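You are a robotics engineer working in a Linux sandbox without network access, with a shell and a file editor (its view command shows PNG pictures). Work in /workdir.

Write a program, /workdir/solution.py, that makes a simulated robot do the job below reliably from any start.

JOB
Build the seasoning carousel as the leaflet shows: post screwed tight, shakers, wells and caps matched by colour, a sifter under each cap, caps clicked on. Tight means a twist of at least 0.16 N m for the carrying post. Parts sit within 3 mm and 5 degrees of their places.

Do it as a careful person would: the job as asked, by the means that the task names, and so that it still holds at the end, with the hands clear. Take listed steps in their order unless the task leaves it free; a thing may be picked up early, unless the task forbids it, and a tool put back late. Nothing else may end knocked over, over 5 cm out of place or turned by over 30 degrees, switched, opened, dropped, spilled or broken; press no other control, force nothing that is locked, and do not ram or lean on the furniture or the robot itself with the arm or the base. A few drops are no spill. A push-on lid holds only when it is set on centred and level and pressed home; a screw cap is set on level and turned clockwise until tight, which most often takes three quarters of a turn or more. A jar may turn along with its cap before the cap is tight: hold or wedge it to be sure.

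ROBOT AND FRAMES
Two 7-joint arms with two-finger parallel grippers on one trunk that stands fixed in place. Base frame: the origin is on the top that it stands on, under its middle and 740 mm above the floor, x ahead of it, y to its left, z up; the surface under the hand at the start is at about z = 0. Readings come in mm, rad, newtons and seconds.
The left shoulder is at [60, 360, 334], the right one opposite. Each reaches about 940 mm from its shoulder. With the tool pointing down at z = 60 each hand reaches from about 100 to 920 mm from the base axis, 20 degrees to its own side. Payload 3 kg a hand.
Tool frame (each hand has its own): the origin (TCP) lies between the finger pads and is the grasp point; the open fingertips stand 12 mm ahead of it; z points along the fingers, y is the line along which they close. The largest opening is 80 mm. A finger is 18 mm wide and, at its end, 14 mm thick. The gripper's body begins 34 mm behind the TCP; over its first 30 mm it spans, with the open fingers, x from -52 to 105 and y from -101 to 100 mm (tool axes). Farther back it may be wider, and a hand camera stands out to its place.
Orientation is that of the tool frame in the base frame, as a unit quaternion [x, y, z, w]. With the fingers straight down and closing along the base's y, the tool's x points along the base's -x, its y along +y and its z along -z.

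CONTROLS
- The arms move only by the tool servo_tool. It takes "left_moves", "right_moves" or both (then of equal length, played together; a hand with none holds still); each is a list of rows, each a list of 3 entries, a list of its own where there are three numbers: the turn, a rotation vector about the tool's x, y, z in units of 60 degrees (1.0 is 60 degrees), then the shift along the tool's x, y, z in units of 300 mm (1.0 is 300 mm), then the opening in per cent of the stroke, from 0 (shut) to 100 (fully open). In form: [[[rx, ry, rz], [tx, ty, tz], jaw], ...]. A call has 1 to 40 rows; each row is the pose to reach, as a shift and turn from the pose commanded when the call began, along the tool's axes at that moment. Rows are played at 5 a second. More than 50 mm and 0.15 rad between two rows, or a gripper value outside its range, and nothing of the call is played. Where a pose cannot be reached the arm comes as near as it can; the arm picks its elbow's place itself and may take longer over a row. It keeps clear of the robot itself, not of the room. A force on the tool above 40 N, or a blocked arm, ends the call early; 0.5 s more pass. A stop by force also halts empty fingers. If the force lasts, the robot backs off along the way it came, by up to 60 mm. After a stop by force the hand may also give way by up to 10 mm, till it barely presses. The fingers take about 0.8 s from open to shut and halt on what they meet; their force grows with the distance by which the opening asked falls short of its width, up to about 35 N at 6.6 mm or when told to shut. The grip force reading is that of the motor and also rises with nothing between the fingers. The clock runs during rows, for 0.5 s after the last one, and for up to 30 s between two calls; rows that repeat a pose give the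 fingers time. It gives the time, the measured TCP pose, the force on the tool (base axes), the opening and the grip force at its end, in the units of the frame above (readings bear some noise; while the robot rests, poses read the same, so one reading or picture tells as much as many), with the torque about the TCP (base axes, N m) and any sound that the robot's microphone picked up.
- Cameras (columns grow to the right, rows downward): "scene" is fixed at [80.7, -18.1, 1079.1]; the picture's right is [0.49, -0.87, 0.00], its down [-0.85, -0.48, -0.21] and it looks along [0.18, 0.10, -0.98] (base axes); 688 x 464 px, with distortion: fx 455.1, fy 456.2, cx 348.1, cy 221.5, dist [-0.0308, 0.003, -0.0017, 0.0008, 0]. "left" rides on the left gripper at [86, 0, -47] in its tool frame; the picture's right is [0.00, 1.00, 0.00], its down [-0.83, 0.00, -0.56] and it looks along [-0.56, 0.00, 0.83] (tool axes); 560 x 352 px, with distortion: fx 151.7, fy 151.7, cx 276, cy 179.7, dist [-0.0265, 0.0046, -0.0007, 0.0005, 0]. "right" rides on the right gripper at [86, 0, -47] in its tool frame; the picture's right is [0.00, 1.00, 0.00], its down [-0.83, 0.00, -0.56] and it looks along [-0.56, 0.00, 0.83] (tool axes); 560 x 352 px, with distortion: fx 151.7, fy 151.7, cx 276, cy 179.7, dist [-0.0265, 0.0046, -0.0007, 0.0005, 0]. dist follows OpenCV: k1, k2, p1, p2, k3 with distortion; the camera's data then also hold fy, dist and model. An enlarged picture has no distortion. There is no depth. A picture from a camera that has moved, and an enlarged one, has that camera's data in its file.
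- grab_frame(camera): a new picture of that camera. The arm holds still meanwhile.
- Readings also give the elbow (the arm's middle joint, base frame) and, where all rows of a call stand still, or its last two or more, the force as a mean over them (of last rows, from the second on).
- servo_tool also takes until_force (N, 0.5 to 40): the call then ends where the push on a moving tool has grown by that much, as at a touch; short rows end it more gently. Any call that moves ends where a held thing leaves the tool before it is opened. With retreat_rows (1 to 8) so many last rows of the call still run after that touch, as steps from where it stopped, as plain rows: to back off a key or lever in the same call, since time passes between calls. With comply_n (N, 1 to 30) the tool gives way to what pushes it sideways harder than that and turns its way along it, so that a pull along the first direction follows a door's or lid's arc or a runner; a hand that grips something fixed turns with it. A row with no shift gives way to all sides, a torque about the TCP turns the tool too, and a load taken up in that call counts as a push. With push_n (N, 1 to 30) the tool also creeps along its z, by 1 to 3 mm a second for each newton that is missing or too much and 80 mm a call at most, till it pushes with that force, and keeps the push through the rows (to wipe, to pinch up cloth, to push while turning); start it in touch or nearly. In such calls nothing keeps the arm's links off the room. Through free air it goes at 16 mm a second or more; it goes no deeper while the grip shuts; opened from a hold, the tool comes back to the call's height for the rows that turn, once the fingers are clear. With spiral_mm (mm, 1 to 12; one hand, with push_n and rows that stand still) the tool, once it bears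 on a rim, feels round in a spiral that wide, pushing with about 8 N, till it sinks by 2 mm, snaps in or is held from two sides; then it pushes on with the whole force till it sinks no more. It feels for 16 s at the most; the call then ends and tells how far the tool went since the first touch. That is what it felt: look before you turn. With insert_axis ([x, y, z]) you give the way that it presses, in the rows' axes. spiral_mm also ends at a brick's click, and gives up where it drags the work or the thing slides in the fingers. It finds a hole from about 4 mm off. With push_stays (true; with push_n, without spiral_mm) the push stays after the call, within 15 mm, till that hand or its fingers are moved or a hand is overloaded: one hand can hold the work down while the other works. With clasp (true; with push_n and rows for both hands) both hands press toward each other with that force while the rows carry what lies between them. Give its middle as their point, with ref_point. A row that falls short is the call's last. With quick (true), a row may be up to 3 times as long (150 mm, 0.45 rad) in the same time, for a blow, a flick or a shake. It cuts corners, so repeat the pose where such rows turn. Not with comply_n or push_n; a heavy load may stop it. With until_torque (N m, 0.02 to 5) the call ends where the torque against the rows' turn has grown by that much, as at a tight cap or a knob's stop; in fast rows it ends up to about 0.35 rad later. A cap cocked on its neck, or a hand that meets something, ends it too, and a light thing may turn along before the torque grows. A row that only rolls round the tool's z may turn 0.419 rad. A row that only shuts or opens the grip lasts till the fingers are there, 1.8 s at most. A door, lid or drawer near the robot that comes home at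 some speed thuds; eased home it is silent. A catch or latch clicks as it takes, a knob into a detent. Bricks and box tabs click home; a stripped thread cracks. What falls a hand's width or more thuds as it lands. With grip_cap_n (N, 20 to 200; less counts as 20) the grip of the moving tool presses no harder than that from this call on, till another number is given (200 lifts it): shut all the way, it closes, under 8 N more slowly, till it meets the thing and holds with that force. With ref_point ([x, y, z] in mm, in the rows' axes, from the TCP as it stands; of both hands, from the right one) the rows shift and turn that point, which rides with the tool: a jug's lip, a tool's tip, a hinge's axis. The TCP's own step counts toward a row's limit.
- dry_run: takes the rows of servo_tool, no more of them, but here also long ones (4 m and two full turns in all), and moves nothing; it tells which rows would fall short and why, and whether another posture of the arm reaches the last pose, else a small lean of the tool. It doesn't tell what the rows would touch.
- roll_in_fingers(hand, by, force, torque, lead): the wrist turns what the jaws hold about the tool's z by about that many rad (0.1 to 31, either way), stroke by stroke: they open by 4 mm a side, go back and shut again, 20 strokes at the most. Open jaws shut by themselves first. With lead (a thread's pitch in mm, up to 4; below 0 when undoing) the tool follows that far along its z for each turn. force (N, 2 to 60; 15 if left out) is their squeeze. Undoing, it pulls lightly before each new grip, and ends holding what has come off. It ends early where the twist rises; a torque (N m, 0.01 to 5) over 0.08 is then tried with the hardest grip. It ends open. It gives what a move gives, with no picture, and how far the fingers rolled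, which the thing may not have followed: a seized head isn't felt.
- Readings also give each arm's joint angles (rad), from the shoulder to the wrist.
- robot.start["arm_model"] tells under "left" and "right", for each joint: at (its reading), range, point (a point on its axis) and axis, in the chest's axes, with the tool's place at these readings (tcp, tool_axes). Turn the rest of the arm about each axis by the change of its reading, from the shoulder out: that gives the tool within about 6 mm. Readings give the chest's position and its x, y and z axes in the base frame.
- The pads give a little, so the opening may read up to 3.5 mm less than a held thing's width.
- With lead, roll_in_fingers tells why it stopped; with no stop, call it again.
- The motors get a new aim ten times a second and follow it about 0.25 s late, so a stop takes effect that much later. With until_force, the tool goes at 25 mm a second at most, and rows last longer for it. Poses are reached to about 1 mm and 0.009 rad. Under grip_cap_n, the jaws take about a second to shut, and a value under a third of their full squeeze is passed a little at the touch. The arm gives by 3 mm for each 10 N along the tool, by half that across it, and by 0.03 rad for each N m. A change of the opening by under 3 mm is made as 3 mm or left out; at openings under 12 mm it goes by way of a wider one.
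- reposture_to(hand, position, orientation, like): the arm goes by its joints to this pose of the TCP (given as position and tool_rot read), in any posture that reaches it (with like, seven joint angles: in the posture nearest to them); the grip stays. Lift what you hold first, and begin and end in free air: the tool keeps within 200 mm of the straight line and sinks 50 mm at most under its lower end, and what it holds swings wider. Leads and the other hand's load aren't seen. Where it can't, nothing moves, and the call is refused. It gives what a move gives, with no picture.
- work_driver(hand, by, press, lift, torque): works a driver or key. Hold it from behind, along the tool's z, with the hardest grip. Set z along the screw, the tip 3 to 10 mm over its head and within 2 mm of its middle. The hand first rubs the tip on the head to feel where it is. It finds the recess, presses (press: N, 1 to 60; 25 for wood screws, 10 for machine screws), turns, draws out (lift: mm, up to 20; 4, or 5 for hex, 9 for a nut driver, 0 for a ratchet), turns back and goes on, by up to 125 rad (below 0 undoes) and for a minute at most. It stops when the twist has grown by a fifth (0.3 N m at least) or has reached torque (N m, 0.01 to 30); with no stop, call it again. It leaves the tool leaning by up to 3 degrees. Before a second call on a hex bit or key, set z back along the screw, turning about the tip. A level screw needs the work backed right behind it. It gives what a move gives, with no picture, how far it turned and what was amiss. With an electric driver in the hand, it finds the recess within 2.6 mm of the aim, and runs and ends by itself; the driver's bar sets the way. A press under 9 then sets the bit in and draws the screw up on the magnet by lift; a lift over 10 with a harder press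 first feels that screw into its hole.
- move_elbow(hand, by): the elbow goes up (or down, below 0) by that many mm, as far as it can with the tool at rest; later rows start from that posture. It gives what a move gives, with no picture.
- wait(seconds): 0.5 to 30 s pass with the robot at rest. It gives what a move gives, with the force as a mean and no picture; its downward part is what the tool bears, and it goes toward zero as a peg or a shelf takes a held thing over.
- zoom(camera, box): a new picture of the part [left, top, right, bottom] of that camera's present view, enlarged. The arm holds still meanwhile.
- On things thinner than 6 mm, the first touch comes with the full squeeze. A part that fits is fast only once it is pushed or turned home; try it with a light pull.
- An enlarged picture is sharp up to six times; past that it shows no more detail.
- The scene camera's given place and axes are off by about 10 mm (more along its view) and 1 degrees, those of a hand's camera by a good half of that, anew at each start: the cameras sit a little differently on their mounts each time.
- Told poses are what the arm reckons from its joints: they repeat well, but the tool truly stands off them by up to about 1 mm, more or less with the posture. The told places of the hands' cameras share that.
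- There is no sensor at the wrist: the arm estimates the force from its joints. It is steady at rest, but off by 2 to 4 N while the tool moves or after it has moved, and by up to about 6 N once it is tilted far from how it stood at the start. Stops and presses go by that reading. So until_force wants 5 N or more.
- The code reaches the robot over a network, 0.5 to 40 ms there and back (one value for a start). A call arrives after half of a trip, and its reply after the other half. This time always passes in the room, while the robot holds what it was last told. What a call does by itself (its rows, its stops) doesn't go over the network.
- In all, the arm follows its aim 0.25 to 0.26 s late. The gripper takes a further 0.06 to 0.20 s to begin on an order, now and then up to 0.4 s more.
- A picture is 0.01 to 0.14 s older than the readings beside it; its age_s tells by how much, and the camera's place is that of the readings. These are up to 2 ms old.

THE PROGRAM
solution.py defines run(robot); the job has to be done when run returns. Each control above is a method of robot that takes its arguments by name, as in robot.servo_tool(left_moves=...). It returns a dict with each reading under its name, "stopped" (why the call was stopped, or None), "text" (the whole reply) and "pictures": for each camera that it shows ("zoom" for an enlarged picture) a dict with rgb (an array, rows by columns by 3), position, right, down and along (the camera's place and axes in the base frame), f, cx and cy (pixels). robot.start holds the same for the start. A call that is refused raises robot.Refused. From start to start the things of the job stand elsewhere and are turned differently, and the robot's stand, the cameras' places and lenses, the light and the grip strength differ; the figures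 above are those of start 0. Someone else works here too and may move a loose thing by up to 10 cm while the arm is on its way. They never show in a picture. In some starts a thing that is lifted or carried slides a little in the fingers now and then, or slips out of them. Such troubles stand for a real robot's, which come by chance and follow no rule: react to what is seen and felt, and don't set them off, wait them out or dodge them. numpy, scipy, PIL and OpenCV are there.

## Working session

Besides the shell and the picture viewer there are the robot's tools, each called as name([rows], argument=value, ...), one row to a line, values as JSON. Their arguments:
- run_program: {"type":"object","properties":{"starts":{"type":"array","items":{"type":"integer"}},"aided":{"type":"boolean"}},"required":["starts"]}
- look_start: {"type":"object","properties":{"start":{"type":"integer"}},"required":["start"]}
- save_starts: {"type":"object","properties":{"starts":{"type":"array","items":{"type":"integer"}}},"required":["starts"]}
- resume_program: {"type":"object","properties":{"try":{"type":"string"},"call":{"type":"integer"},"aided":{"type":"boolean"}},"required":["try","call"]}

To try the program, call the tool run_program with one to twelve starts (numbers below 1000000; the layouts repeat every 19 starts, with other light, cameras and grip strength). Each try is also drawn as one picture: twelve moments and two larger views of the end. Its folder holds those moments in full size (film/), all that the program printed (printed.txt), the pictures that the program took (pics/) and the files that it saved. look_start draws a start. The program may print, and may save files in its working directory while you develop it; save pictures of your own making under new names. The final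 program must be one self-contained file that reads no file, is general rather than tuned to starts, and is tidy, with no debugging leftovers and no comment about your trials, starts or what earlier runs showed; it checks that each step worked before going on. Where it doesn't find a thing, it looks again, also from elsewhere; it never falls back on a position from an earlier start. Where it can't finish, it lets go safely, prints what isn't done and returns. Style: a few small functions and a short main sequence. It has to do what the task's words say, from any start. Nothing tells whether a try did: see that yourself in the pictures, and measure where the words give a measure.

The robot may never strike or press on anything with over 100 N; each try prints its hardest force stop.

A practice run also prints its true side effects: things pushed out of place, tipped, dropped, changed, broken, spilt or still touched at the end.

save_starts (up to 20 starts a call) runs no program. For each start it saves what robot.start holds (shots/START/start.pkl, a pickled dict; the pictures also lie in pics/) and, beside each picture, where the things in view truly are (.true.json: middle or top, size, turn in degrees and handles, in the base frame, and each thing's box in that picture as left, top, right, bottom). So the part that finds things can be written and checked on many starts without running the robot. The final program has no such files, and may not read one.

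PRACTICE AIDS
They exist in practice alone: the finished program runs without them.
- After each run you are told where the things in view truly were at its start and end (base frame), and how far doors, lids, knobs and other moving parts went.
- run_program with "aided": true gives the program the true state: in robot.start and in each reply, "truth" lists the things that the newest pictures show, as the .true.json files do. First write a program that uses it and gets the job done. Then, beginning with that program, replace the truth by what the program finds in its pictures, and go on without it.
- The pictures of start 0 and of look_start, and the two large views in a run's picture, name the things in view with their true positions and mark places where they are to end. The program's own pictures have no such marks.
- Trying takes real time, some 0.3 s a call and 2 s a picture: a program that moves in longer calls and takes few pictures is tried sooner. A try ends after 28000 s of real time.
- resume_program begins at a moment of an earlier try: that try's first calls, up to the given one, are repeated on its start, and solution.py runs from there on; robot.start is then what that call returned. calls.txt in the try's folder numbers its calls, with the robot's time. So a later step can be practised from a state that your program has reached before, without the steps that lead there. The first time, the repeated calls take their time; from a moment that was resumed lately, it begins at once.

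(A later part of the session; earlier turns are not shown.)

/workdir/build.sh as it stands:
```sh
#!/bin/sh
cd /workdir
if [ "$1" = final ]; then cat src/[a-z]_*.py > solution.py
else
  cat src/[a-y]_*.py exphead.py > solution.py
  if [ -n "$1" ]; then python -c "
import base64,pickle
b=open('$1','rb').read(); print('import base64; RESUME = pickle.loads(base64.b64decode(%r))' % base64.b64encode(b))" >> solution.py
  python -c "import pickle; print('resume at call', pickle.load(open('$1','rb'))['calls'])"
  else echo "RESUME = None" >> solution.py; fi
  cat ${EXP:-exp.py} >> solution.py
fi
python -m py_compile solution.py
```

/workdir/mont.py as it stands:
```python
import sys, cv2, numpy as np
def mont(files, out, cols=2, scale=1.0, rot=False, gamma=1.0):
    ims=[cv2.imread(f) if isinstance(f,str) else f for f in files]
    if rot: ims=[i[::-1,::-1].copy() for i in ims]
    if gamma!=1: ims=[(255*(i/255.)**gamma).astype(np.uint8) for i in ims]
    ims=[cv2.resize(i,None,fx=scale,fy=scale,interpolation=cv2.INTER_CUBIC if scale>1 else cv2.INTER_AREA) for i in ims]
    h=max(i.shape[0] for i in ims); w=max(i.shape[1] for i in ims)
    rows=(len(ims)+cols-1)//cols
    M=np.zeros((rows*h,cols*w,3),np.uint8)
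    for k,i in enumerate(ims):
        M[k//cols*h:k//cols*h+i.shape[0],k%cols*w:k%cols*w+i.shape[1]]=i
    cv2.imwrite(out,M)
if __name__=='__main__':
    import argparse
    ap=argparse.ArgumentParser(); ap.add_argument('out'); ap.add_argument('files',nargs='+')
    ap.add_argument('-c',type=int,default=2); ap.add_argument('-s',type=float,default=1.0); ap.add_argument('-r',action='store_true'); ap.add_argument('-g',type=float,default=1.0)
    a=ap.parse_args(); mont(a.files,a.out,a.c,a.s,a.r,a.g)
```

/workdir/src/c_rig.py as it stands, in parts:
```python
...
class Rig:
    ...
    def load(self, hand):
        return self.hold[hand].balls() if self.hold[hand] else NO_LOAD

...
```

```bash
cd /workdir && ./build.sh final && python tmp/lint.py; wc -l solution.py; cp solution.py tmp/solution_final_a.py; rm -rf tmp/src_047; cp -r src tmp/src_047; sed -n 1,80p solution.py
```

```text
unused const _
long function postures 29
long function fit_outlines 27
1964 lines
1963 solution.py
import itertools
from collections import namedtuple
from contextlib import contextmanager, suppress
from dataclasses import dataclass, field, replace

import cv2
import numpy as np
from scipy import ndimage
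from scipy.optimize import least_squares, linear_sum_assignment
from scipy.spatial.transform import Rotation

# Lengths are in mm; angles are in rad unless they are called degrees.

UP = np.array([0.0, 0.0, 1.0])
HANDS = ("left", "right")
OTHER = {"left": "right", "right": "left"}


class Trouble(Exception):
    """A step that did not work."""


class Lost(Trouble):
    """A part is not where it was thought to be."""


def turn(axis, angle):
    """Rotation matrices about the x, y or z axis (0, 1, 2)."""
    angle = np.asarray(angle, float)
    i, j = (axis + 1) % 3, (axis + 2) % 3
    m = np.zeros(angle.shape + (3, 3))
    m[..., axis, axis] = 1
    m[..., i, i] = m[..., j, j] = np.cos(angle)
    m[..., j, i] = np.sin(angle)
    m[..., i, j] = -np.sin(angle)
    return m


def tool_axes(yaw, lean):
    """Fingers down, camera toward yaw; a positive lean raises the camera (degrees)."""
    down = np.diag([1.0, -1.0, -1.0])
    return turn(2, np.radians(yaw)) @ turn(1, -np.radians(lean)) @ down


def wrap(angle):
    return (angle + np.pi) % (2 * np.pi) - np.pi


def norm(v):
    return np.linalg.norm(v, axis=-1)


def heading(angle):
    """Level unit vectors at angles from the base's x."""
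    return np.stack([np.cos(angle), np.sin(angle), np.zeros_like(angle)], -1)


def grid(*ranges):
    """All combinations of the values, one to a row."""
    return np.stack(np.meshgrid(*ranges, indexing="ij"), -1).reshape(-1, len(ranges)).astype(float)


def around(point, reach, step):
    """A level grid of points round a point."""
    offsets = np.arange(-reach, reach + step / 2, step)
    return point + grid(offsets, offsets, [0])


def in_chunks(function, rows, size):
    """Applies a function to a few rows at a time; its results are joined along their last axis."""
    return np.concatenate([function(rows[k:k + size]) for k in range(0, len(rows), size)], -1)


# ---------------------------------------------------------------- kinematics

QUARTER = np.pi / 2
LINKS = [(0, 334, 0), (0, 0, -QUARTER), (0, 316, QUARTER), (82.5, 0, QUARTER),
         (-82.5, 384, -QUARTER), (0, 0, QUARTER), (88, 0, QUARTER)]
TOOL_LENGTH, TOOL_TWIST = 207.0, 0.75 * np.pi
JOINT_SIGN = np.array([1, 1, 1, -1, 1, -1, 1])
```

run_program(starts=[1008,1009,1010,1011,1012,1013,1014,1015,1016,1017,1018,1019])

```text
start 1008: the program ran to its end; ended at 1301 s after 786 calls; force stops 0; side effects: none; picture: runs/048_start1008/film.png
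truly, at the start (base frame, mm): thrust bearing middle [301.0, -636.0, 5.0], turned -70.0 degrees; turntable middle [380.0, -425.0, 15.0], turned -70.0 degrees; salt shaker middle [406.0, 31.0, 34.0], turned -76.0 degrees; sifter middle [300.0, -86.0, 8.0], turned -66.0 degrees; sugar shaker middle [361.0, 238.0, 34.0], turned -125.0 degrees; sifter middle [178.0, -30.0, 8.0], turned -106.0 degrees; chilli shaker middle [402.0, -73.0, 34.0], turned -110.0 degrees; sifter middle [133.0, 64.0, 8.0], turned -81.0 degrees; pepper shaker middle [286.0, 82.0, 34.0], turned -97.0 degrees; sifter middle [287.0, 151.0, 8.0], turned -94.0 degrees; cumin shaker middle [328.0, 8.0, 34.0], turned -117.0 degrees; sifter middle [152.0, 190.0, 8.0], turned -68.0 degrees; carrying post middle [372.0, -633.0, 54.0], turned -79.0 degrees; shaker cap middle [181.0, -323.0, 11.0], turned -111.0 degrees; leaflet middle [642.0, -172.0, 133.0], turned -95.0 degrees; carousel foot middle [300.0, -210.0, 34.0], turned -90.0 degrees
truly, at the end (base frame, mm): turntable middle [301.0, -210.0, 40.0], turned -37.0 degrees; salt shaker middle [261.0, -263.0, 67.0], turned -165.0 degrees; sugar shaker middle [340.0, -266.0, 67.0], turned -110.0 degrees; chilli shaker middle [366.0, -190.0, 67.0], turned -95.0 degrees; pepper shaker middle [301.0, -142.0, 67.0], turned -155.0 degrees; cumin shaker middle [238.0, -188.0, 67.0], turned -103.0 degrees; carrying post middle [300.0, -210.0, 110.0], turned -42.0 degrees; shaker cap middle [261.0, -263.0, 101.0], turned -150.0 degrees; shaker cap middle [340.0, -266.0, 101.0], turned -117.0 degrees; shaker cap middle [366.0, -190.0, 101.0], turned -135.0 degrees; shaker cap middle [301.0, -142.0, 101.0], turned -9.0 degrees; shaker cap middle [238.0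, -188.0, 101.0], turned -71.0 degrees
The carousel is built.

start 1009: the program ran to its end; ended at 1374 s after 822 calls; force stops 0; side effects: none; picture: runs/048_start1009/film.png
truly, at the start (base frame, mm): thrust bearing middle [334.0, -642.0, 5.0], turned -118.0 degrees; turntable middle [414.0, -427.0, 15.0], turned -72.0 degrees; salt shaker middle [421.0, 18.0, 34.0], turned -83.0 degrees; sifter middle [174.0, -93.0, 8.0], turned -81.0 degrees; sugar shaker middle [298.0, 237.0, 34.0], turned -62.0 degrees; sifter middle [215.0, -27.0, 8.0], turned -62.0 degrees; chilli shaker middle [411.0, -159.0, 34.0], turned -86.0 degrees; sifter middle [290.0, -62.0, 8.0], turned -94.0 degrees; pepper shaker middle [401.0, 117.0, 34.0], turned -76.0 degrees; sifter middle [226.0, 71.0, 8.0], turned -66.0 degrees; cumin shaker middle [340.0, 35.0, 34.0], turned -112.0 degrees; sifter middle [110.0, 213.0, 8.0], turned -63.0 degrees; carrying post middle [431.0, -642.0, 54.0], turned -120.0 degrees; shaker cap middle [134.0, -230.0, 11.0], turned -82.0 degrees; shaker cap middle [198.0, -384.0, 11.0], turned -128.0 degrees; shaker cap middle [220.0, -703.0, 11.0], turned -58.0 degrees
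truly, at the end (base frame, mm): turntable middle [301.0, -210.0, 40.0], turned -63.0 degrees; salt shaker middle [242.0, -241.0, 67.0], turned -50.0 degrees; sugar shaker middle [311.0, -277.0, 67.0], turned -16.0 degrees; chilli shaker middle [368.0, -221.0, 67.0], turned 1.0 degrees; pepper shaker middle [332.0, -151.0, 67.0], turned -133.0 degrees; cumin shaker middle [254.0, -163.0, 67.0], turned -128.0 degrees; sifter middle [255.0, -163.0, 101.0], turned 54.0 degrees; carrying post middle [300.0, -210.0, 110.0], turned -89.0 degrees; shaker cap middle [242.0, -241.0, 101.0], turned -11.0 degrees; shaker cap middle [311.0, -277.0, 101.0], turned 156.0 degrees; shaker cap middle [368.0, -221.0, 101.0], turned -121.0 degrees; shaker cap middle [332.0, -151.0, 101.0], turned -49.0 degrees; shaker cap middle [254.0, -163.0, 101.0], turned 80.0 degrees
The carousel is built.

start 1010: the program ran to its end; ended at 1231 s after 748 calls; force stops 0; side effects: none; picture: runs/048_start1010/film.png
truly, at the start (base frame, mm): thrust bearing middle [305.0, -222.0, 5.0], turned -112.0 degrees; turntable middle [453.0, -34.0, 15.0], turned -83.0 degrees; salt shaker middle [414.0, 453.0, 34.0], turned -78.0 degrees; sifter middle [167.0, 267.0, 8.0], turned -118.0 degrees; sugar shaker middle [402.0, 667.0, 34.0], turned -61.0 degrees; sifter middle [212.0, 342.0, 8.0], turned -105.0 degrees; chilli shaker middle [370.0, 318.0, 34.0], turned -130.0 degrees; sifter middle [187.0, 464.0, 8.0], turned -100.0 degrees; pepper shaker middle [447.0, 530.0, 34.0], turned -123.0 degrees; sifter middle [133.0, 557.0, 8.0], turned -72.0 degrees; cumin shaker middle [291.0, 446.0, 34.0], turned -97.0 degrees; sifter middle [270.0, 556.0, 8.0], turned -86.0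 degrees; carrying post middle [291.0, -80.0, 54.0], turned -72.0 degrees; shaker cap middle [178.0, -171.0, 11.0], turned -105.0 degrees; shaker cap middle [132.0, 192.0, 11.0], turned -66.0 degrees; shaker cap middle [258.0, 36.0, 11.0], turned -87.0 degrees
truly, at the end (base frame, mm): turntable middle [300.0, 188.0, 40.0], turned -64.0 degrees; salt shaker middle [239.0, 158.0, 67.0], turned 160.0 degrees; sugar shaker middle [310.0, 122.0, 67.0], turned -107.0 degrees; chilli shaker middle [366.0, 176.0, 67.0], turned -144.0 degrees; pepper shaker middle [331.0, 247.0, 67.0], turned 163.0 degrees; cumin shaker middle [253.0, 237.0, 67.0], turned 97.0 degrees; sifter middle [366.0, 176.0, 101.0], turned -74.0 degrees; carrying post middle [300.0, 188.0, 110.0], turned -29.0 degrees; shaker cap middle [239.0, 158.0, 101.0], turned 46.0 degrees; shaker cap middle [310.0, 122.0, 101.0], turned -66.0 degrees; shaker cap middle [366.0, 176.0, 101.0], turned -95.0 degrees; shaker cap middle [331.0, 247.0, 101.0], turned -157.0 degrees; shaker cap middle [253.0, 237.0, 101.0], turned 140.0 degrees
The carousel is built.

start 1011: the program ran to its end; ended at 1345 s after 777 calls; force stops 0; side effects: none; picture: runs/048_start1011/film.png
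truly, at the start (base frame, mm): thrust bearing middle [309.0, -220.0, 5.0], turned -103.0 degrees; turntable middle [380.0, -25.0, 15.0], turned -70.0 degrees; salt shaker middle [351.0, 462.0, 34.0], turned -91.0 degrees; sifter middle [158.0, 218.0, 8.0], turned -106.0 degrees; sugar shaker middle [386.0, 543.0, 34.0], turned -100.0 degrees; sifter middle [205.0, 398.0, 8.0], turned -102.0 degrees; chilli shaker middle [353.0, 312.0, 34.0], turned -67.0 degrees; sifter middle [222.0, 470.0, 8.0], turned -102.0 degrees; pepper shaker middle [308.0, 579.0, 34.0], turned -102.0 degrees; sifter middle [108.0, 475.0, 8.0], turned -58.0 degrees; cumin shaker middle [366.0, 390.0, 34.0], turned -98.0 degrees; sifter middle [190.0, 590.0, 8.0], turned -63.0 degrees; carrying post middle [496.0, -189.0, 54.0], turned -122.0 degrees; shaker cap middle [139.0, -123.0, 11.0], turned -80.0 degrees; shaker cap middle [178.0, 126.0, 11.0], turned -97.0 degrees; shaker cap middle [105.0, 64.0, 11.0], turned -84.0 degrees
truly, at the end (base frame, mm): turntable middle [301.0, 190.0, 40.0], turned -32.0 degrees; salt shaker middle [266.0, 132.0, 67.0], turned 159.0 degrees; sugar shaker middle [343.0, 139.0, 67.0], turned -101.0 degrees; chilli shaker middle [362.0, 215.0, 67.0], turned 106.0 degrees; pepper shaker middle [296.0, 256.0, 67.0], turned -101.0 degrees; cumin shaker middle [235.0, 206.0, 67.0], turned -129.0 degrees; sifter middle [236.0, 207.0, 101.0], turned -92.0 degrees; carrying post middle [300.0, 190.0, 110.0], turned -5.0 degrees; shaker cap middle [266.0, 132.0, 101.0], turned -142.0 degrees; shaker cap middle [343.0, 139.0, 101.0], turned -153.0 degrees; shaker cap middle [362.0, 215.0, 101.0], turned -123.0 degrees; shaker cap middle [296.0, 256.0, 101.0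], turned -120.0 degrees; shaker cap middle [235.0, 206.0, 101.0], turned 106.0 degrees
The carousel is built.

start 1012: the program ran to its end; ended at 1202 s after 733 calls; force stops 0; side effects: none; picture: runs/048_start1012/film.png
truly, at the start (base frame, mm): thrust bearing middle [327.0, -239.0, 5.0], turned -108.0 degrees; turntable middle [380.0, -25.0, 15.0], turned -70.0 degrees; salt shaker middle [396.0, 498.0, 34.0], turned -93.0 degrees; sifter middle [162.0, 233.0, 8.0], turned -92.0 degrees; sugar shaker middle [386.0, 609.0, 34.0], turned -87.0 degrees; sifter middle [290.0, 360.0, 8.0], turned -117.0 degrees; chilli shaker middle [380.0, 318.0, 34.0], turned -87.0 degrees; sifter middle [129.0, 448.0, 8.0], turned -80.0 degrees; pepper shaker middle [315.0, 528.0, 34.0], turned -100.0 degrees; sifter middle [235.0, 469.0, 8.0], turned -56.0 degrees; cumin shaker middle [429.0, 403.0, 34.0], turned -96.0 degrees; sifter middle [264.0, 635.0, 8.0], turned -102.0 degrees; carrying post middle [493.0, -201.0, 54.0], turned -92.0 degrees; shaker cap middle [110.0, -140.0, 11.0], turned -83.0 degrees; shaker cap middle [165.0, 160.0, 11.0], turned -76.0 degrees; shaker cap middle [216.0, 58.0, 11.0], turned -88.0 degrees
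truly, at the end (base frame, mm): turntable middle [299.0, 189.0, 40.0], turned -32.0 degrees; salt shaker middle [263.0, 132.0, 67.0], turned 163.0 degrees; sugar shaker middle [341.0, 139.0, 67.0], turned -95.0 degrees; chilli shaker middle [361.0, 215.0, 67.0], turned -60.0 degrees; pepper shaker middle [296.0, 256.0, 67.0], turned -72.0 degrees; cumin shaker middle [233.0, 206.0, 67.0], turned -162.0 degrees; carrying post middle [299.0, 189.0, 110.0], turned -59.0 degrees; shaker cap middle [263.0, 132.0, 101.0], turned -149.0 degrees; shaker cap middle [341.0, 139.0, 101.0], turned -92.0 degrees; shaker cap middle [361.0, 215.0, 101.0], turned -112.0 degrees; shaker cap middle [296.0, 256.0, 101.0], turned -112.0 degrees; shaker cap middle [233.0, 206.0, 101.0], turned 63.0 degrees
The carousel is built.

start 1013: the program ran to its end; ended at 1231 s after 768 calls; force stops 0; side effects: none; picture: runs/048_start1013/film.png
truly, at the start (base frame, mm): thrust bearing middle [302.0, -376.0, 5.0], turned -103.0 degrees; turntable middle [396.0, -184.0, 15.0], turned -76.0 degrees; salt shaker middle [398.0, 229.0, 34.0], turned -113.0 degrees; sugar shaker middle [373.0, 473.0, 34.0], turned -98.0 degrees; sifter middle [181.0, 203.0, 8.0], turned -109.0 degrees; chilli shaker middle [350.0, 149.0, 34.0], turned -87.0 degrees; sifter middle [173.0, 321.0, 8.0], turned -109.0 degrees; pepper shaker middle [320.0, 352.0, 34.0], turned -87.0 degrees; sifter middle [291.0, 420.0, 8.0], turned -72.0 degrees; cumin shaker middle [302.0, 282.0, 34.0], turned -77.0 degrees; sifter middle [267.0, 487.0, 8.0], turned -70.0 degrees; carrying post middle [535.0, -348.0, 54.0], turned -65.0 degrees; shaker cap middle [110.0, -243.0, 11.0], turned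 -58.0 degrees; shaker cap middle [350.0, -458.0, 11.0], turned -111.0 degrees; shaker cap middle [215.0, -275.0, 11.0], turned -114.0 degrees; leaflet middle [653.0, 159.0, 133.0], turned -89.0 degrees
truly, at the end (base frame, mm): turntable middle [300.0, 39.0, 40.0], turned -69.0 degrees; salt shaker middle [238.0, 16.0, 67.0], turned 172.0 degrees; sugar shaker middle [304.0, -29.0, 67.0], turned -134.0 degrees; chilli shaker middle [365.0, 20.0, 67.0], turned -71.0 degrees; pepper shaker middle [337.0, 95.0, 67.0], turned -33.0 degrees; cumin shaker middle [259.0, 91.0, 67.0], turned 27.0 degrees; carrying post middle [300.0, 39.0, 110.0], turned -4.0 degrees; shaker cap middle [238.0, 16.0, 101.0], turned -79.0 degrees; shaker cap middle [304.0, -29.0, 101.0], turned -99.0 degrees; shaker cap middle [365.0, 20.0, 101.0], turned -108.0 degrees; shaker cap middle [337.0, 95.0, 101.0], turned -110.0 degrees; shaker cap middle [259.0, 91.0, 101.0], turned -106.0 degrees
The carousel is built.

start 1014: the program ran to its end; ended at 1219 s after 735 calls; force stops 0; side effects: none; picture: runs/048_start1014/film.png
truly, at the start (base frame, mm): thrust bearing middle [343.0, -229.0, 5.0], turned -97.0 degrees; turntable middle [395.0, -26.0, 15.0], turned -68.0 degrees; salt shaker middle [298.0, 485.0, 34.0], turned -84.0 degrees; sifter middle [165.0, 284.0, 8.0], turned -106.0 degrees; sugar shaker middle [420.0, 660.0, 34.0], turned -84.0 degrees; sifter middle [222.0, 380.0, 8.0], turned -66.0 degrees; chilli shaker middle [398.0, 316.0, 34.0], turned -87.0 degrees; sifter middle [196.0, 449.0, 8.0], turned -78.0 degrees; pepper shaker middle [399.0, 571.0, 34.0], turned -115.0 degrees; sifter middle [151.0, 535.0, 8.0], turned -107.0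 degrees; cumin shaker middle [354.0, 395.0, 34.0], turned -68.0 degrees; sifter middle [349.0, 648.0, 8.0], turned -89.0 degrees; carrying post middle [461.0, -206.0, 54.0], turned -69.0 degrees; shaker cap middle [150.0, -83.0, 11.0], turned -73.0 degrees; shaker cap middle [165.0, 203.0, 11.0], turned -127.0 degrees; shaker cap middle [189.0, 19.0, 11.0], turned -66.0 degrees
truly, at the end (base frame, mm): turntable middle [299.0, 189.0, 40.0], turned -53.0 degrees; salt shaker middle [246.0, 148.0, 67.0], turned 144.0 degrees; sugar shaker middle [321.0, 126.0, 67.0], turned 172.0 degrees; sifter middle [246.0, 147.0, 101.0], turned -18.0 degrees; chilli shaker middle [366.0, 190.0, 67.0], turned -101.0 degrees; pepper shaker middle [320.0, 253.0, 67.0], turned -174.0 degrees; cumin shaker middle [245.0, 228.0, 67.0], turned 164.0 degrees; sifter middle [320.0, 253.0, 101.0], turned -103.0 degrees; carrying post middle [299.0, 189.0, 110.0], turned -13.0 degrees; shaker cap middle [246.0, 148.0, 101.0], turned 168.0 degrees; shaker cap middle [321.0, 126.0, 101.0], turned -59.0 degrees; shaker cap middle [366.0, 190.0, 101.0], turned -120.0 degrees; shaker cap middle [320.0, 253.0, 101.0], turned -88.0 degrees; shaker cap middle [245.0, 228.0, 101.0], turned 60.0 degrees
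The carousel is built.

start 1015: the program ran to its end; ended at 1365 s after 792 calls; force stops 0; side effects: none; picture: runs/048_start1015/film.png
truly, at the start (base frame, mm): thrust bearing middle [314.0, -239.0, 5.0], turned -55.0 degrees; turntable middle [380.0, -25.0, 15.0], turned -70.0 degrees; salt shaker middle [401.0, 504.0, 34.0], turned -118.0 degrees; sugar shaker middle [311.0, 665.0, 34.0], turned -95.0 degrees; sifter middle [322.0, 348.0, 8.0], turned -124.0 degrees; chilli shaker middle [432.0, 294.0, 34.0], turned -89.0 degrees; sifter middle [192.0, 461.0, 8.0], turned -89.0 degrees; pepper shaker middle [287.0, 590.0, 34.0], turned -85.0 degrees; sifter middle [217.0, 530.0, 8.0], turned -101.0 degrees; cumin shaker middle [318.0, 440.0, 34.0], turned -111.0 degrees; sifter middle [131.0, 558.0, 8.0], turned -121.0 degrees; carrying post middle [459.0, -207.0, 54.0], turned -88.0 degrees; shaker cap middle [138.0, 132.0, 11.0], turned -109.0 degrees; shaker cap middle [159.0, 48.0, 11.0], turned -73.0 degrees; shaker cap middle [124.0, -211.0, 11.0], turned -78.0 degrees; shaker cap middle [182.0, -77.0, 11.0], turned -85.0 degrees
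truly, at the end (base frame, mm): turntable middle [313.0, 190.0, 40.0], turned -51.0 degrees; salt shaker middle [262.0, 149.0, 67.0], turned 108.0 degrees; sugar shaker middle [337.0, 128.0, 67.0], turned -131.0 degrees; sifter middle [262.0, 149.0, 101.0], turned -98.0 degrees; chilli shaker middle [379.0, 194.0, 67.0], turned -72.0 degrees; pepper shaker middle [330.0, 255.0, 67.0], turned -39.0 degrees; cumin shaker middle [257.0, 227.0, 67.0], turned -169.0 degrees; carrying post middle [313.0, 191.0, 110.0], turned -35.0 degrees; shaker cap middle [262.0, 149.0, 101.0], turned 145.0 degrees; shaker cap middle [337.0, 128.0, 101.0], turned -147.0 degrees; shaker cap middle [379.0, 194.0, 101.0], turned -104.0 degrees; shaker cap middle [330.0, 255.0, 101.0], turned -88.0 degrees; shaker cap middle [257.0, 227.0, 101.0], turned 80.0 degrees
The carousel is built.

start 1016: the program ran to its end; ended at 1152 s after 698 calls; force stops 0; side effects: none; picture: runs/048_start1016/film.png
truly, at the start (base frame, mm): thrust bearing middle [306.0, -612.0, 5.0], turned -94.0 degrees; turntable middle [426.0, -457.0, 15.0], turned -90.0 degrees; salt shaker middle [344.0, 81.0, 34.0], turned -99.0 degrees; sifter middle [168.0, -181.0, 8.0], turned -93.0 degrees; sugar shaker middle [424.0, 227.0, 34.0], turned -107.0 degrees; sifter middle [203.0, -21.0, 8.0], turned -59.0 degrees; chilli shaker middle [316.0, -74.0, 34.0], turned -86.0 degrees; sifter middle [114.0, 58.0, 8.0], turned -78.0 degrees; pepper shaker middle [345.0, 182.0, 34.0], turned -71.0 degrees; sifter middle [135.0, 138.0, 8.0], turned -68.0 degrees; cumin shaker middle [296.0, 10.0, 34.0], turned -79.0 degrees; sifter middle [239.0, 101.0, 8.0], turned -73.0 degrees; carrying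 post middle [413.0, -612.0, 54.0], turned -97.0 degrees; shaker cap middle [217.0, -331.0, 11.0], turned -111.0 degrees; shaker cap middle [283.0, -416.0, 11.0], turned -91.0 degrees; shaker cap middle [209.0, -504.0, 11.0], turned -61.0 degrees
truly, at the end (base frame, mm): turntable middle [300.0, -210.0, 40.0], turned 22.0 degrees; salt shaker middle [324.0, -273.0, 67.0], turned -91.0 degrees; sugar shaker middle [368.0, -206.0, 67.0], turned -142.0 degrees; chilli shaker middle [317.0, -144.0, 67.0], turned -70.0 degrees; pepper shaker middle [243.0, -173.0, 67.0], turned 114.0 degrees; cumin shaker middle [248.0, -253.0, 67.0], turned 167.0 degrees; carrying post middle [300.0, -210.0, 110.0], turned -65.0 degrees; shaker cap middle [324.0, -273.0, 101.0], turned -94.0 degrees; shaker cap middle [368.0, -206.0, 101.0], turned -180.0 degrees; shaker cap middle [317.0, -144.0, 101.0], turned -69.0 degrees; shaker cap middle [243.0, -173.0, 101.0], turned 31.0 degrees; shaker cap middle [248.0, -253.0, 101.0], turned -83.0 degrees
The carousel is built.

start 1017: the program ran to its end; ended at 1499 s after 910 calls; force stops 0; side effects: none; picture: runs/048_start1017/film.png
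truly, at the start (base frame, mm): thrust bearing middle [338.0, -195.0, 5.0], turned -98.0 degrees; turntable middle [437.0, -29.0, 15.0], turned -92.0 degrees; salt shaker middle [312.0, 465.0, 34.0], turned -102.0 degrees; sifter middle [163.0, 297.0, 8.0], turned -98.0 degrees; sugar shaker middle [434.0, 655.0, 34.0], turned -126.0 degrees; sifter middle [183.0, 379.0, 8.0], turned -87.0 degrees; chilli shaker middle [303.0, 324.0, 34.0], turned -96.0 degrees; sifter middle [143.0, 452.0, 8.0], turned -101.0 degrees; pepper shaker middle [313.0, 589.0, 34.0], turned -112.0 degrees; sifter middle [125.0, 535.0, 8.0], turned -61.0 degrees; cumin shaker middle [307.0, 395.0, 34.0], turned -105.0 degrees; sifter middle [216.0, 613.0, 8.0], turned -81.0 degrees; carrying post middle [511.0, -185.0, 54.0], turned -111.0 degrees; shaker cap middle [224.0, -178.0, 11.0], turned -80.0 degrees; shaker cap middle [116.0, 169.0, 11.0], turned -116.0 degrees; shaker cap middle [142.0, 27.0, 11.0], turned -88.0 degrees
truly, at the end (base frame, mm): turntable middle [300.0, 189.0, 40.0], turned -62.0 degrees; salt shaker middle [240.0, 158.0, 67.0], turned 132.0 degrees; sugar shaker middle [312.0, 122.0, 67.0], turned 152.0 degrees; chilli shaker middle [367.0, 179.0, 67.0], turned -110.0 degrees; pepper shaker middle [330.0, 249.0, 67.0], turned -52.0 degrees; cumin shaker middle [252.0, 236.0, 67.0], turned 120.0 degrees; carrying post middle [300.0, 189.0, 110.0], turned -40.0 degrees; shaker cap middle [240.0, 158.0, 101.0], turned 50.0 degrees; shaker cap middle [312.0, 122.0, 101.0], turned -123.0 degrees; shaker cap middle [367.0, 179.0, 101.0], turned -179.0 degrees; shaker cap middle [330.0, 249.0, 101.0], turned -46.0 degrees; shaker cap middle [252.0, 236.0, 101.0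], turned 163.0 degrees
The carousel is built.

start 1018: the program ran to its end; ended at 1278 s after 769 calls; force stops 0; side effects: none; picture: runs/048_start1018/film.png
truly, at the start (base frame, mm): thrust bearing middle [333.0, -211.0, 5.0], turned -78.0 degrees; turntable middle [452.0, -29.0, 15.0], turned -69.0 degrees; salt shaker middle [395.0, 385.0, 34.0], turned -89.0 degrees; sifter middle [186.0, 263.0, 8.0], turned -80.0 degrees; sugar shaker middle [291.0, 618.0, 34.0], turned -78.0 degrees; sifter middle [244.0, 376.0, 8.0], turned -79.0 degrees; chilli shaker middle [309.0, 305.0, 34.0], turned -97.0 degrees; sifter middle [117.0, 459.0, 8.0], turned -99.0 degrees; pepper shaker middle [340.0, 537.0, 34.0], turned -103.0 degrees; sifter middle [154.0, 566.0, 8.0], turned -110.0 degrees; cumin shaker middle [332.0, 426.0, 34.0], turned -86.0 degrees; sifter middle [167.0, 637.0, 8.0], turned -89.0 degrees; carrying post middle [411.0, -228.0, 54.0], turned -102.0 degrees; shaker cap middle [140.0, -175.0, 11.0], turned -104.0 degrees; shaker cap middle [126.0, 174.0, 11.0], turned -94.0 degrees; shaker cap middle [220.0, 36.0, 11.0], turned -53.0 degrees
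truly, at the end (base frame, mm): turntable middle [300.0, 190.0, 40.0], turned -24.0 degrees; salt shaker middle [274.0, 128.0, 67.0], turned 179.0 degrees; sugar shaker middle [351.0, 145.0, 67.0], turned 176.0 degrees; chilli shaker middle [358.0, 223.0, 67.0], turned -120.0 degrees; pepper shaker middle [287.0, 256.0, 67.0], turned -96.0 degrees; cumin shaker middle [235.0, 197.0, 67.0], turned -154.0 degrees; sifter middle [236.0, 197.0, 101.0], turned 25.0 degrees; carrying post middle [300.0, 190.0, 110.0], turned 53.0 degrees; shaker cap middle [274.0, 128.0, 101.0], turned 61.0 degrees; shaker cap middle [351.0, 145.0, 101.0], turned -103.0 degrees; shaker cap middle [358.0, 223.0, 101.0], turned -40.0 degrees; shaker cap middle [287.0, 256.0, 101.0], turned -36.0 degrees; shaker cap middle [235.0, 197.0, 101.0], turned 98.0 degrees
The carousel is built.

start 1019: the program ran to its end; ended at 1384 s after 826 calls; force stops 0; side effects: none; picture: runs/048_start1019/film.png
truly, at the start (base frame, mm): thrust bearing middle [323.0, -219.0, 5.0], turned -62.0 degrees; turntable middle [391.0, -28.0, 15.0], turned -65.0 degrees; salt shaker middle [405.0, 420.0, 34.0], turned -88.0 degrees; sifter middle [148.0, 252.0, 8.0], turned -102.0 degrees; sugar shaker middle [317.0, 624.0, 34.0], turned -86.0 degrees; sifter middle [224.0, 313.0, 8.0], turned -117.0 degrees; chilli shaker middle [401.0, 315.0, 34.0], turned -76.0 degrees; sifter middle [300.0, 444.0, 8.0], turned -74.0 degrees; pepper shaker middle [360.0, 515.0, 34.0], turned -91.0 degrees; sifter middle [133.0, 516.0, 8.0], turned -70.0 degrees; cumin shaker middle [314.0, 344.0, 34.0], turned -71.0 degrees; sifter middle [227.0, 536.0, 8.0], turned -98.0 degrees; carrying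 post middle [458.0, -194.0, 54.0], turned -75.0 degrees; shaker cap middle [175.0, -173.0, 11.0], turned -87.0 degrees; shaker cap middle [186.0, 68.0, 11.0], turned -63.0 degrees; shaker cap middle [125.0, -8.0, 11.0], turned -89.0 degrees
truly, at the end (base frame, mm): turntable middle [300.0, 191.0, 40.0], turned -28.0 degrees; salt shaker middle [269.0, 131.0, 67.0], turned -156.0 degrees; sifter middle [233.0, 203.0, 101.0], turned -110.0 degrees; sugar shaker middle [347.0, 142.0, 67.0], turned -144.0 degrees; chilli shaker middle [362.0, 219.0, 67.0], turned -3.0 degrees; sifter middle [269.0, 132.0, 101.0], turned -134.0 degrees; pepper shaker middle [292.0, 258.0, 67.0], turned -100.0 degrees; cumin shaker middle [233.0, 203.0, 67.0], turned -93.0 degrees; carrying post middle [300.0, 191.0, 110.0], turned -20.0 degrees; shaker cap middle [269.0, 131.0, 101.0], turned -162.0 degrees; shaker cap middle [347.0, 142.0, 101.0], turned -103.0 degrees; shaker cap middle [362.0, 219.0, 101.0], turned -82.0 degrees; shaker cap middle [292.0, 258.0, 101.0], turned -85.0 degrees; shaker cap middle [233.0, 203.0, 101.0], turned 68.0 degrees
The carousel is built.
```

```bash
cd /workdir && cmp solution.py tmp/solution_final_a.py && echo same; ls runs/048_start1015; for s in 1008 1009 1010 1011 1012 1013 1014 1015 1016 1017 1018 1019; do echo "== $s"; cat runs/048_start$s/printed.txt; done; head -30 runs/048_start1015/calls.txt; cat ovm.sh
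```

```text
same
calls.txt
film
film.png
pics
printed.txt
solution.py
== 1008
The carousel is built.
== 1009
The carousel is built.
== 1010
The carousel is built.
== 1011
The carousel is built.
== 1012
The carousel is built.
== 1013
The carousel is built.
== 1014
The carousel is built.
== 1015
The carousel is built.
== 1016
The carousel is built.
== 1017
The carousel is built.
== 1018
The carousel is built.
== 1019
The carousel is built.
1 2.1 s reposture_to
2 4.0 s reposture_to
3 5.6 s reposture_to
4 6.7 s wait
5 6.7 s zoom
6 8.5 s reposture_to
7 10.3 s reposture_to
8 11.3 s wait
9 11.3 s zoom
10 15.8 s reposture_to
11 17.7 s reposture_to
12 19.6 s reposture_to
13 21.5 s reposture_to
14 23.4 s reposture_to
15 24.4 s wait
16 24.4 s zoom
17 26.4 s reposture_to
18 28.2 s reposture_to
19 29.2 s wait
20 29.2 s zoom
21 31.3 s reposture_to
22 33.1 s reposture_to
23 34.1 s wait
24 34.1 s zoom
25 36.1 s reposture_to
26 37.9 s reposture_to
27 38.9 s wait
28 38.9 s zoom
29 41.1 s reposture_to
30 43.1 s reposture_to
#!/bin/sh
# ovm.sh run first last [cols] [scale]
python - "$@" <<'P'
import sys,glob,os
from mont import mont
r=glob.glob('runs/%s*'%sys.argv[1])[0]; a=sys.argv[2]
if ',' in a: ks=[int(x) for x in a.split(',') if x]; rest=sys.argv[3:]
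else: ks=range(int(a),int(sys.argv[3])+1); rest=sys.argv[4:]
fs=[f for f in sorted(glob.glob(r+'/ov/*.jpg')) if int(os.path.basename(f)[:3]) in ks]
mont(fs,'tmp/m.png',int(rest[0]) if rest else 3,float(rest[1]) if len(rest)>1 else 1.0)
P
```

View /workdir/runs/048_start1015/film.png

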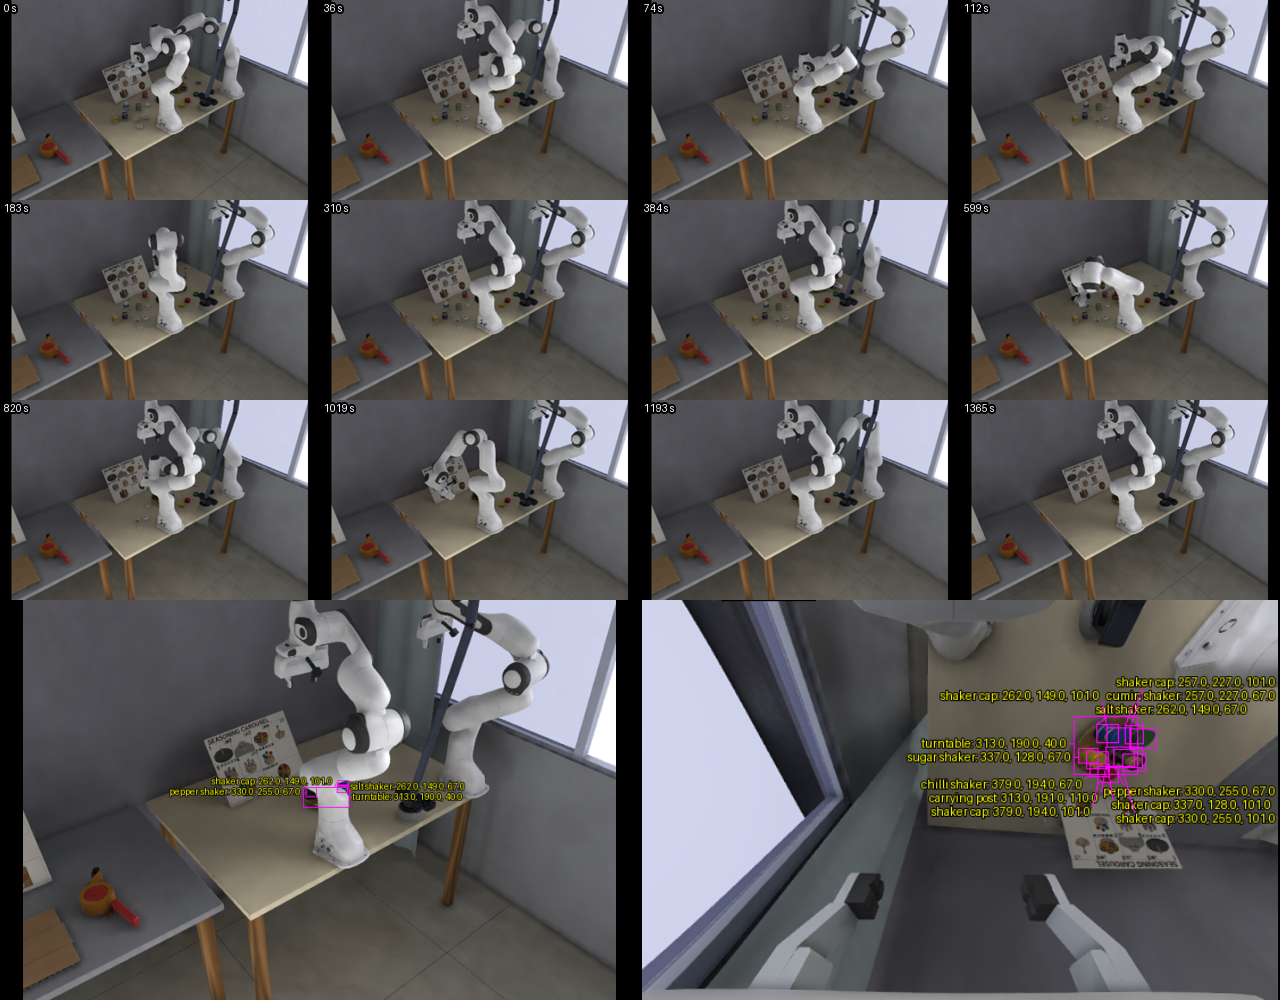

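```bash
cd /workdir && ls shots | tr '\n' ' '; echo; python - <<'P'
import json,glob
for s in (8,):
    for f in sorted(glob.glob('shots/%d/**/*.true.json'%s,recursive=True)):
        d=json.load(open(f))
        items=d if isinstance(d,list) else d.get('things',d)
        for t in items:
            if isinstance(t,dict) and ('foot' in str(t.get('name','')) or 'turntable' in str(t.get('name',''))): print(f,t)
P
ls runs/048_start1015/pics | tail -12; ls runs/048_start1015/pics | wc -l; cat src/z_main.py; grep -n "def check_\|def inspect\|def final" src/*.py; ls -d runs/*start8 runs/*start122 runs/*start160 2>/dev/null
```

```text
0 1 10 11 12 13 14 15 16 17 18 2 3 4 5 6 7 8 9 
shots/8/pics/000_left.true.json {'name': 'turntable', 'centre': [380.0, -25.0, 15.0], 'size': [196.0, 196.0, 30.0], 'yaw': -70.0, 'tilt': 0, 'foot_top_z': [0.0, 30.0], 'box': [-13, 66, 34, 148]}
shots/8/pics/000_right.true.json {'name': 'turntable', 'centre': [380.0, -25.0, 15.0], 'size': [196.0, 196.0, 30.0], 'yaw': -70.0, 'tilt': 0, 'foot_top_z': [0.0, 30.0], 'box': [189, -1, 297, 52]}
shots/8/pics/000_scene.true.json {'name': 'turntable', 'centre': [380.0, -25.0, 15.0], 'size': [196.0, 196.0, 30.0], 'yaw': -70.0, 'tilt': 0, 'foot_top_z': [0.0, 30.0], 'box': [375, 134, 465, 223]}
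794_zoom.json
794_zoom.png
811_zoom.json
811_zoom.png
814_zoom.json
814_zoom.png
818_zoom.json
818_zoom.png
826_zoom.json
826_zoom.png
828_zoom.json
828_zoom.png
328


def run(robot):
    rig, steps = Rig(robot), list(STEPS)
    try:
        persist(3, get_ready, rig)
        while steps:
            persist(10, fit_part, rig, *steps[0])
            del steps[0]
        print("The carousel is built.")
    except Trouble as trouble:
        print(f"Stopped: {trouble}. Not fitted:", ", ".join(f"{colour} {kind.name}".strip() for kind, colour in steps))
    finally:
        stand_clear(rig)
src/i_hands.py:13:def check_held(rig, hand):
runs/022_start8
runs/023_start8
runs/028_start122
```

```bash
cd /workdir && cat src/k_steps.py
```

```text
# ---------------------------------------------------------------- the job

STEPS = [(BEARING, ""), (TURNTABLE, ""), (POST, "")] + list(itertools.product((SHAKER, SIFTER, CAP), COLOURS))


def persist(attempts, action, *arguments):
    for _ in range(attempts - 1):
        with suppress(Trouble):
            return action(*arguments)
    return action(*arguments)


def get_ready(rig):
    views = find_room(rig)
    for hand in ("right", "left"):
        persist(2, calibrate, rig, hand, rig.room.parts[0])
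    find_edges(rig, views)


def fit_part(rig, kind, colour):
    """One try at a step of the leaflet; a part that has gone astray calls for a new look over the table."""
    try:
        for hand in HANDS:
            free_hand(rig, hand)
        if not rig.room.surveyed:
            take_stock(rig, colour)
        if rig.room.find(kind, colour, mounted=True):
            return
        if kind is TURNTABLE:
            make_room(rig)
        if kind is SHAKER and not rig.room.find(WELL, mounted=True):
            find_wells(rig)
        mount(rig, next_move(rig, kind, colour), colour)
    except Lost:
        rig.room.surveyed = False
        raise


def stand_clear(rig):
    for action, hand in itertools.product((free_hand, park), HANDS):
        with suppress(Trouble):
            persist(3, action, rig, hand)
```

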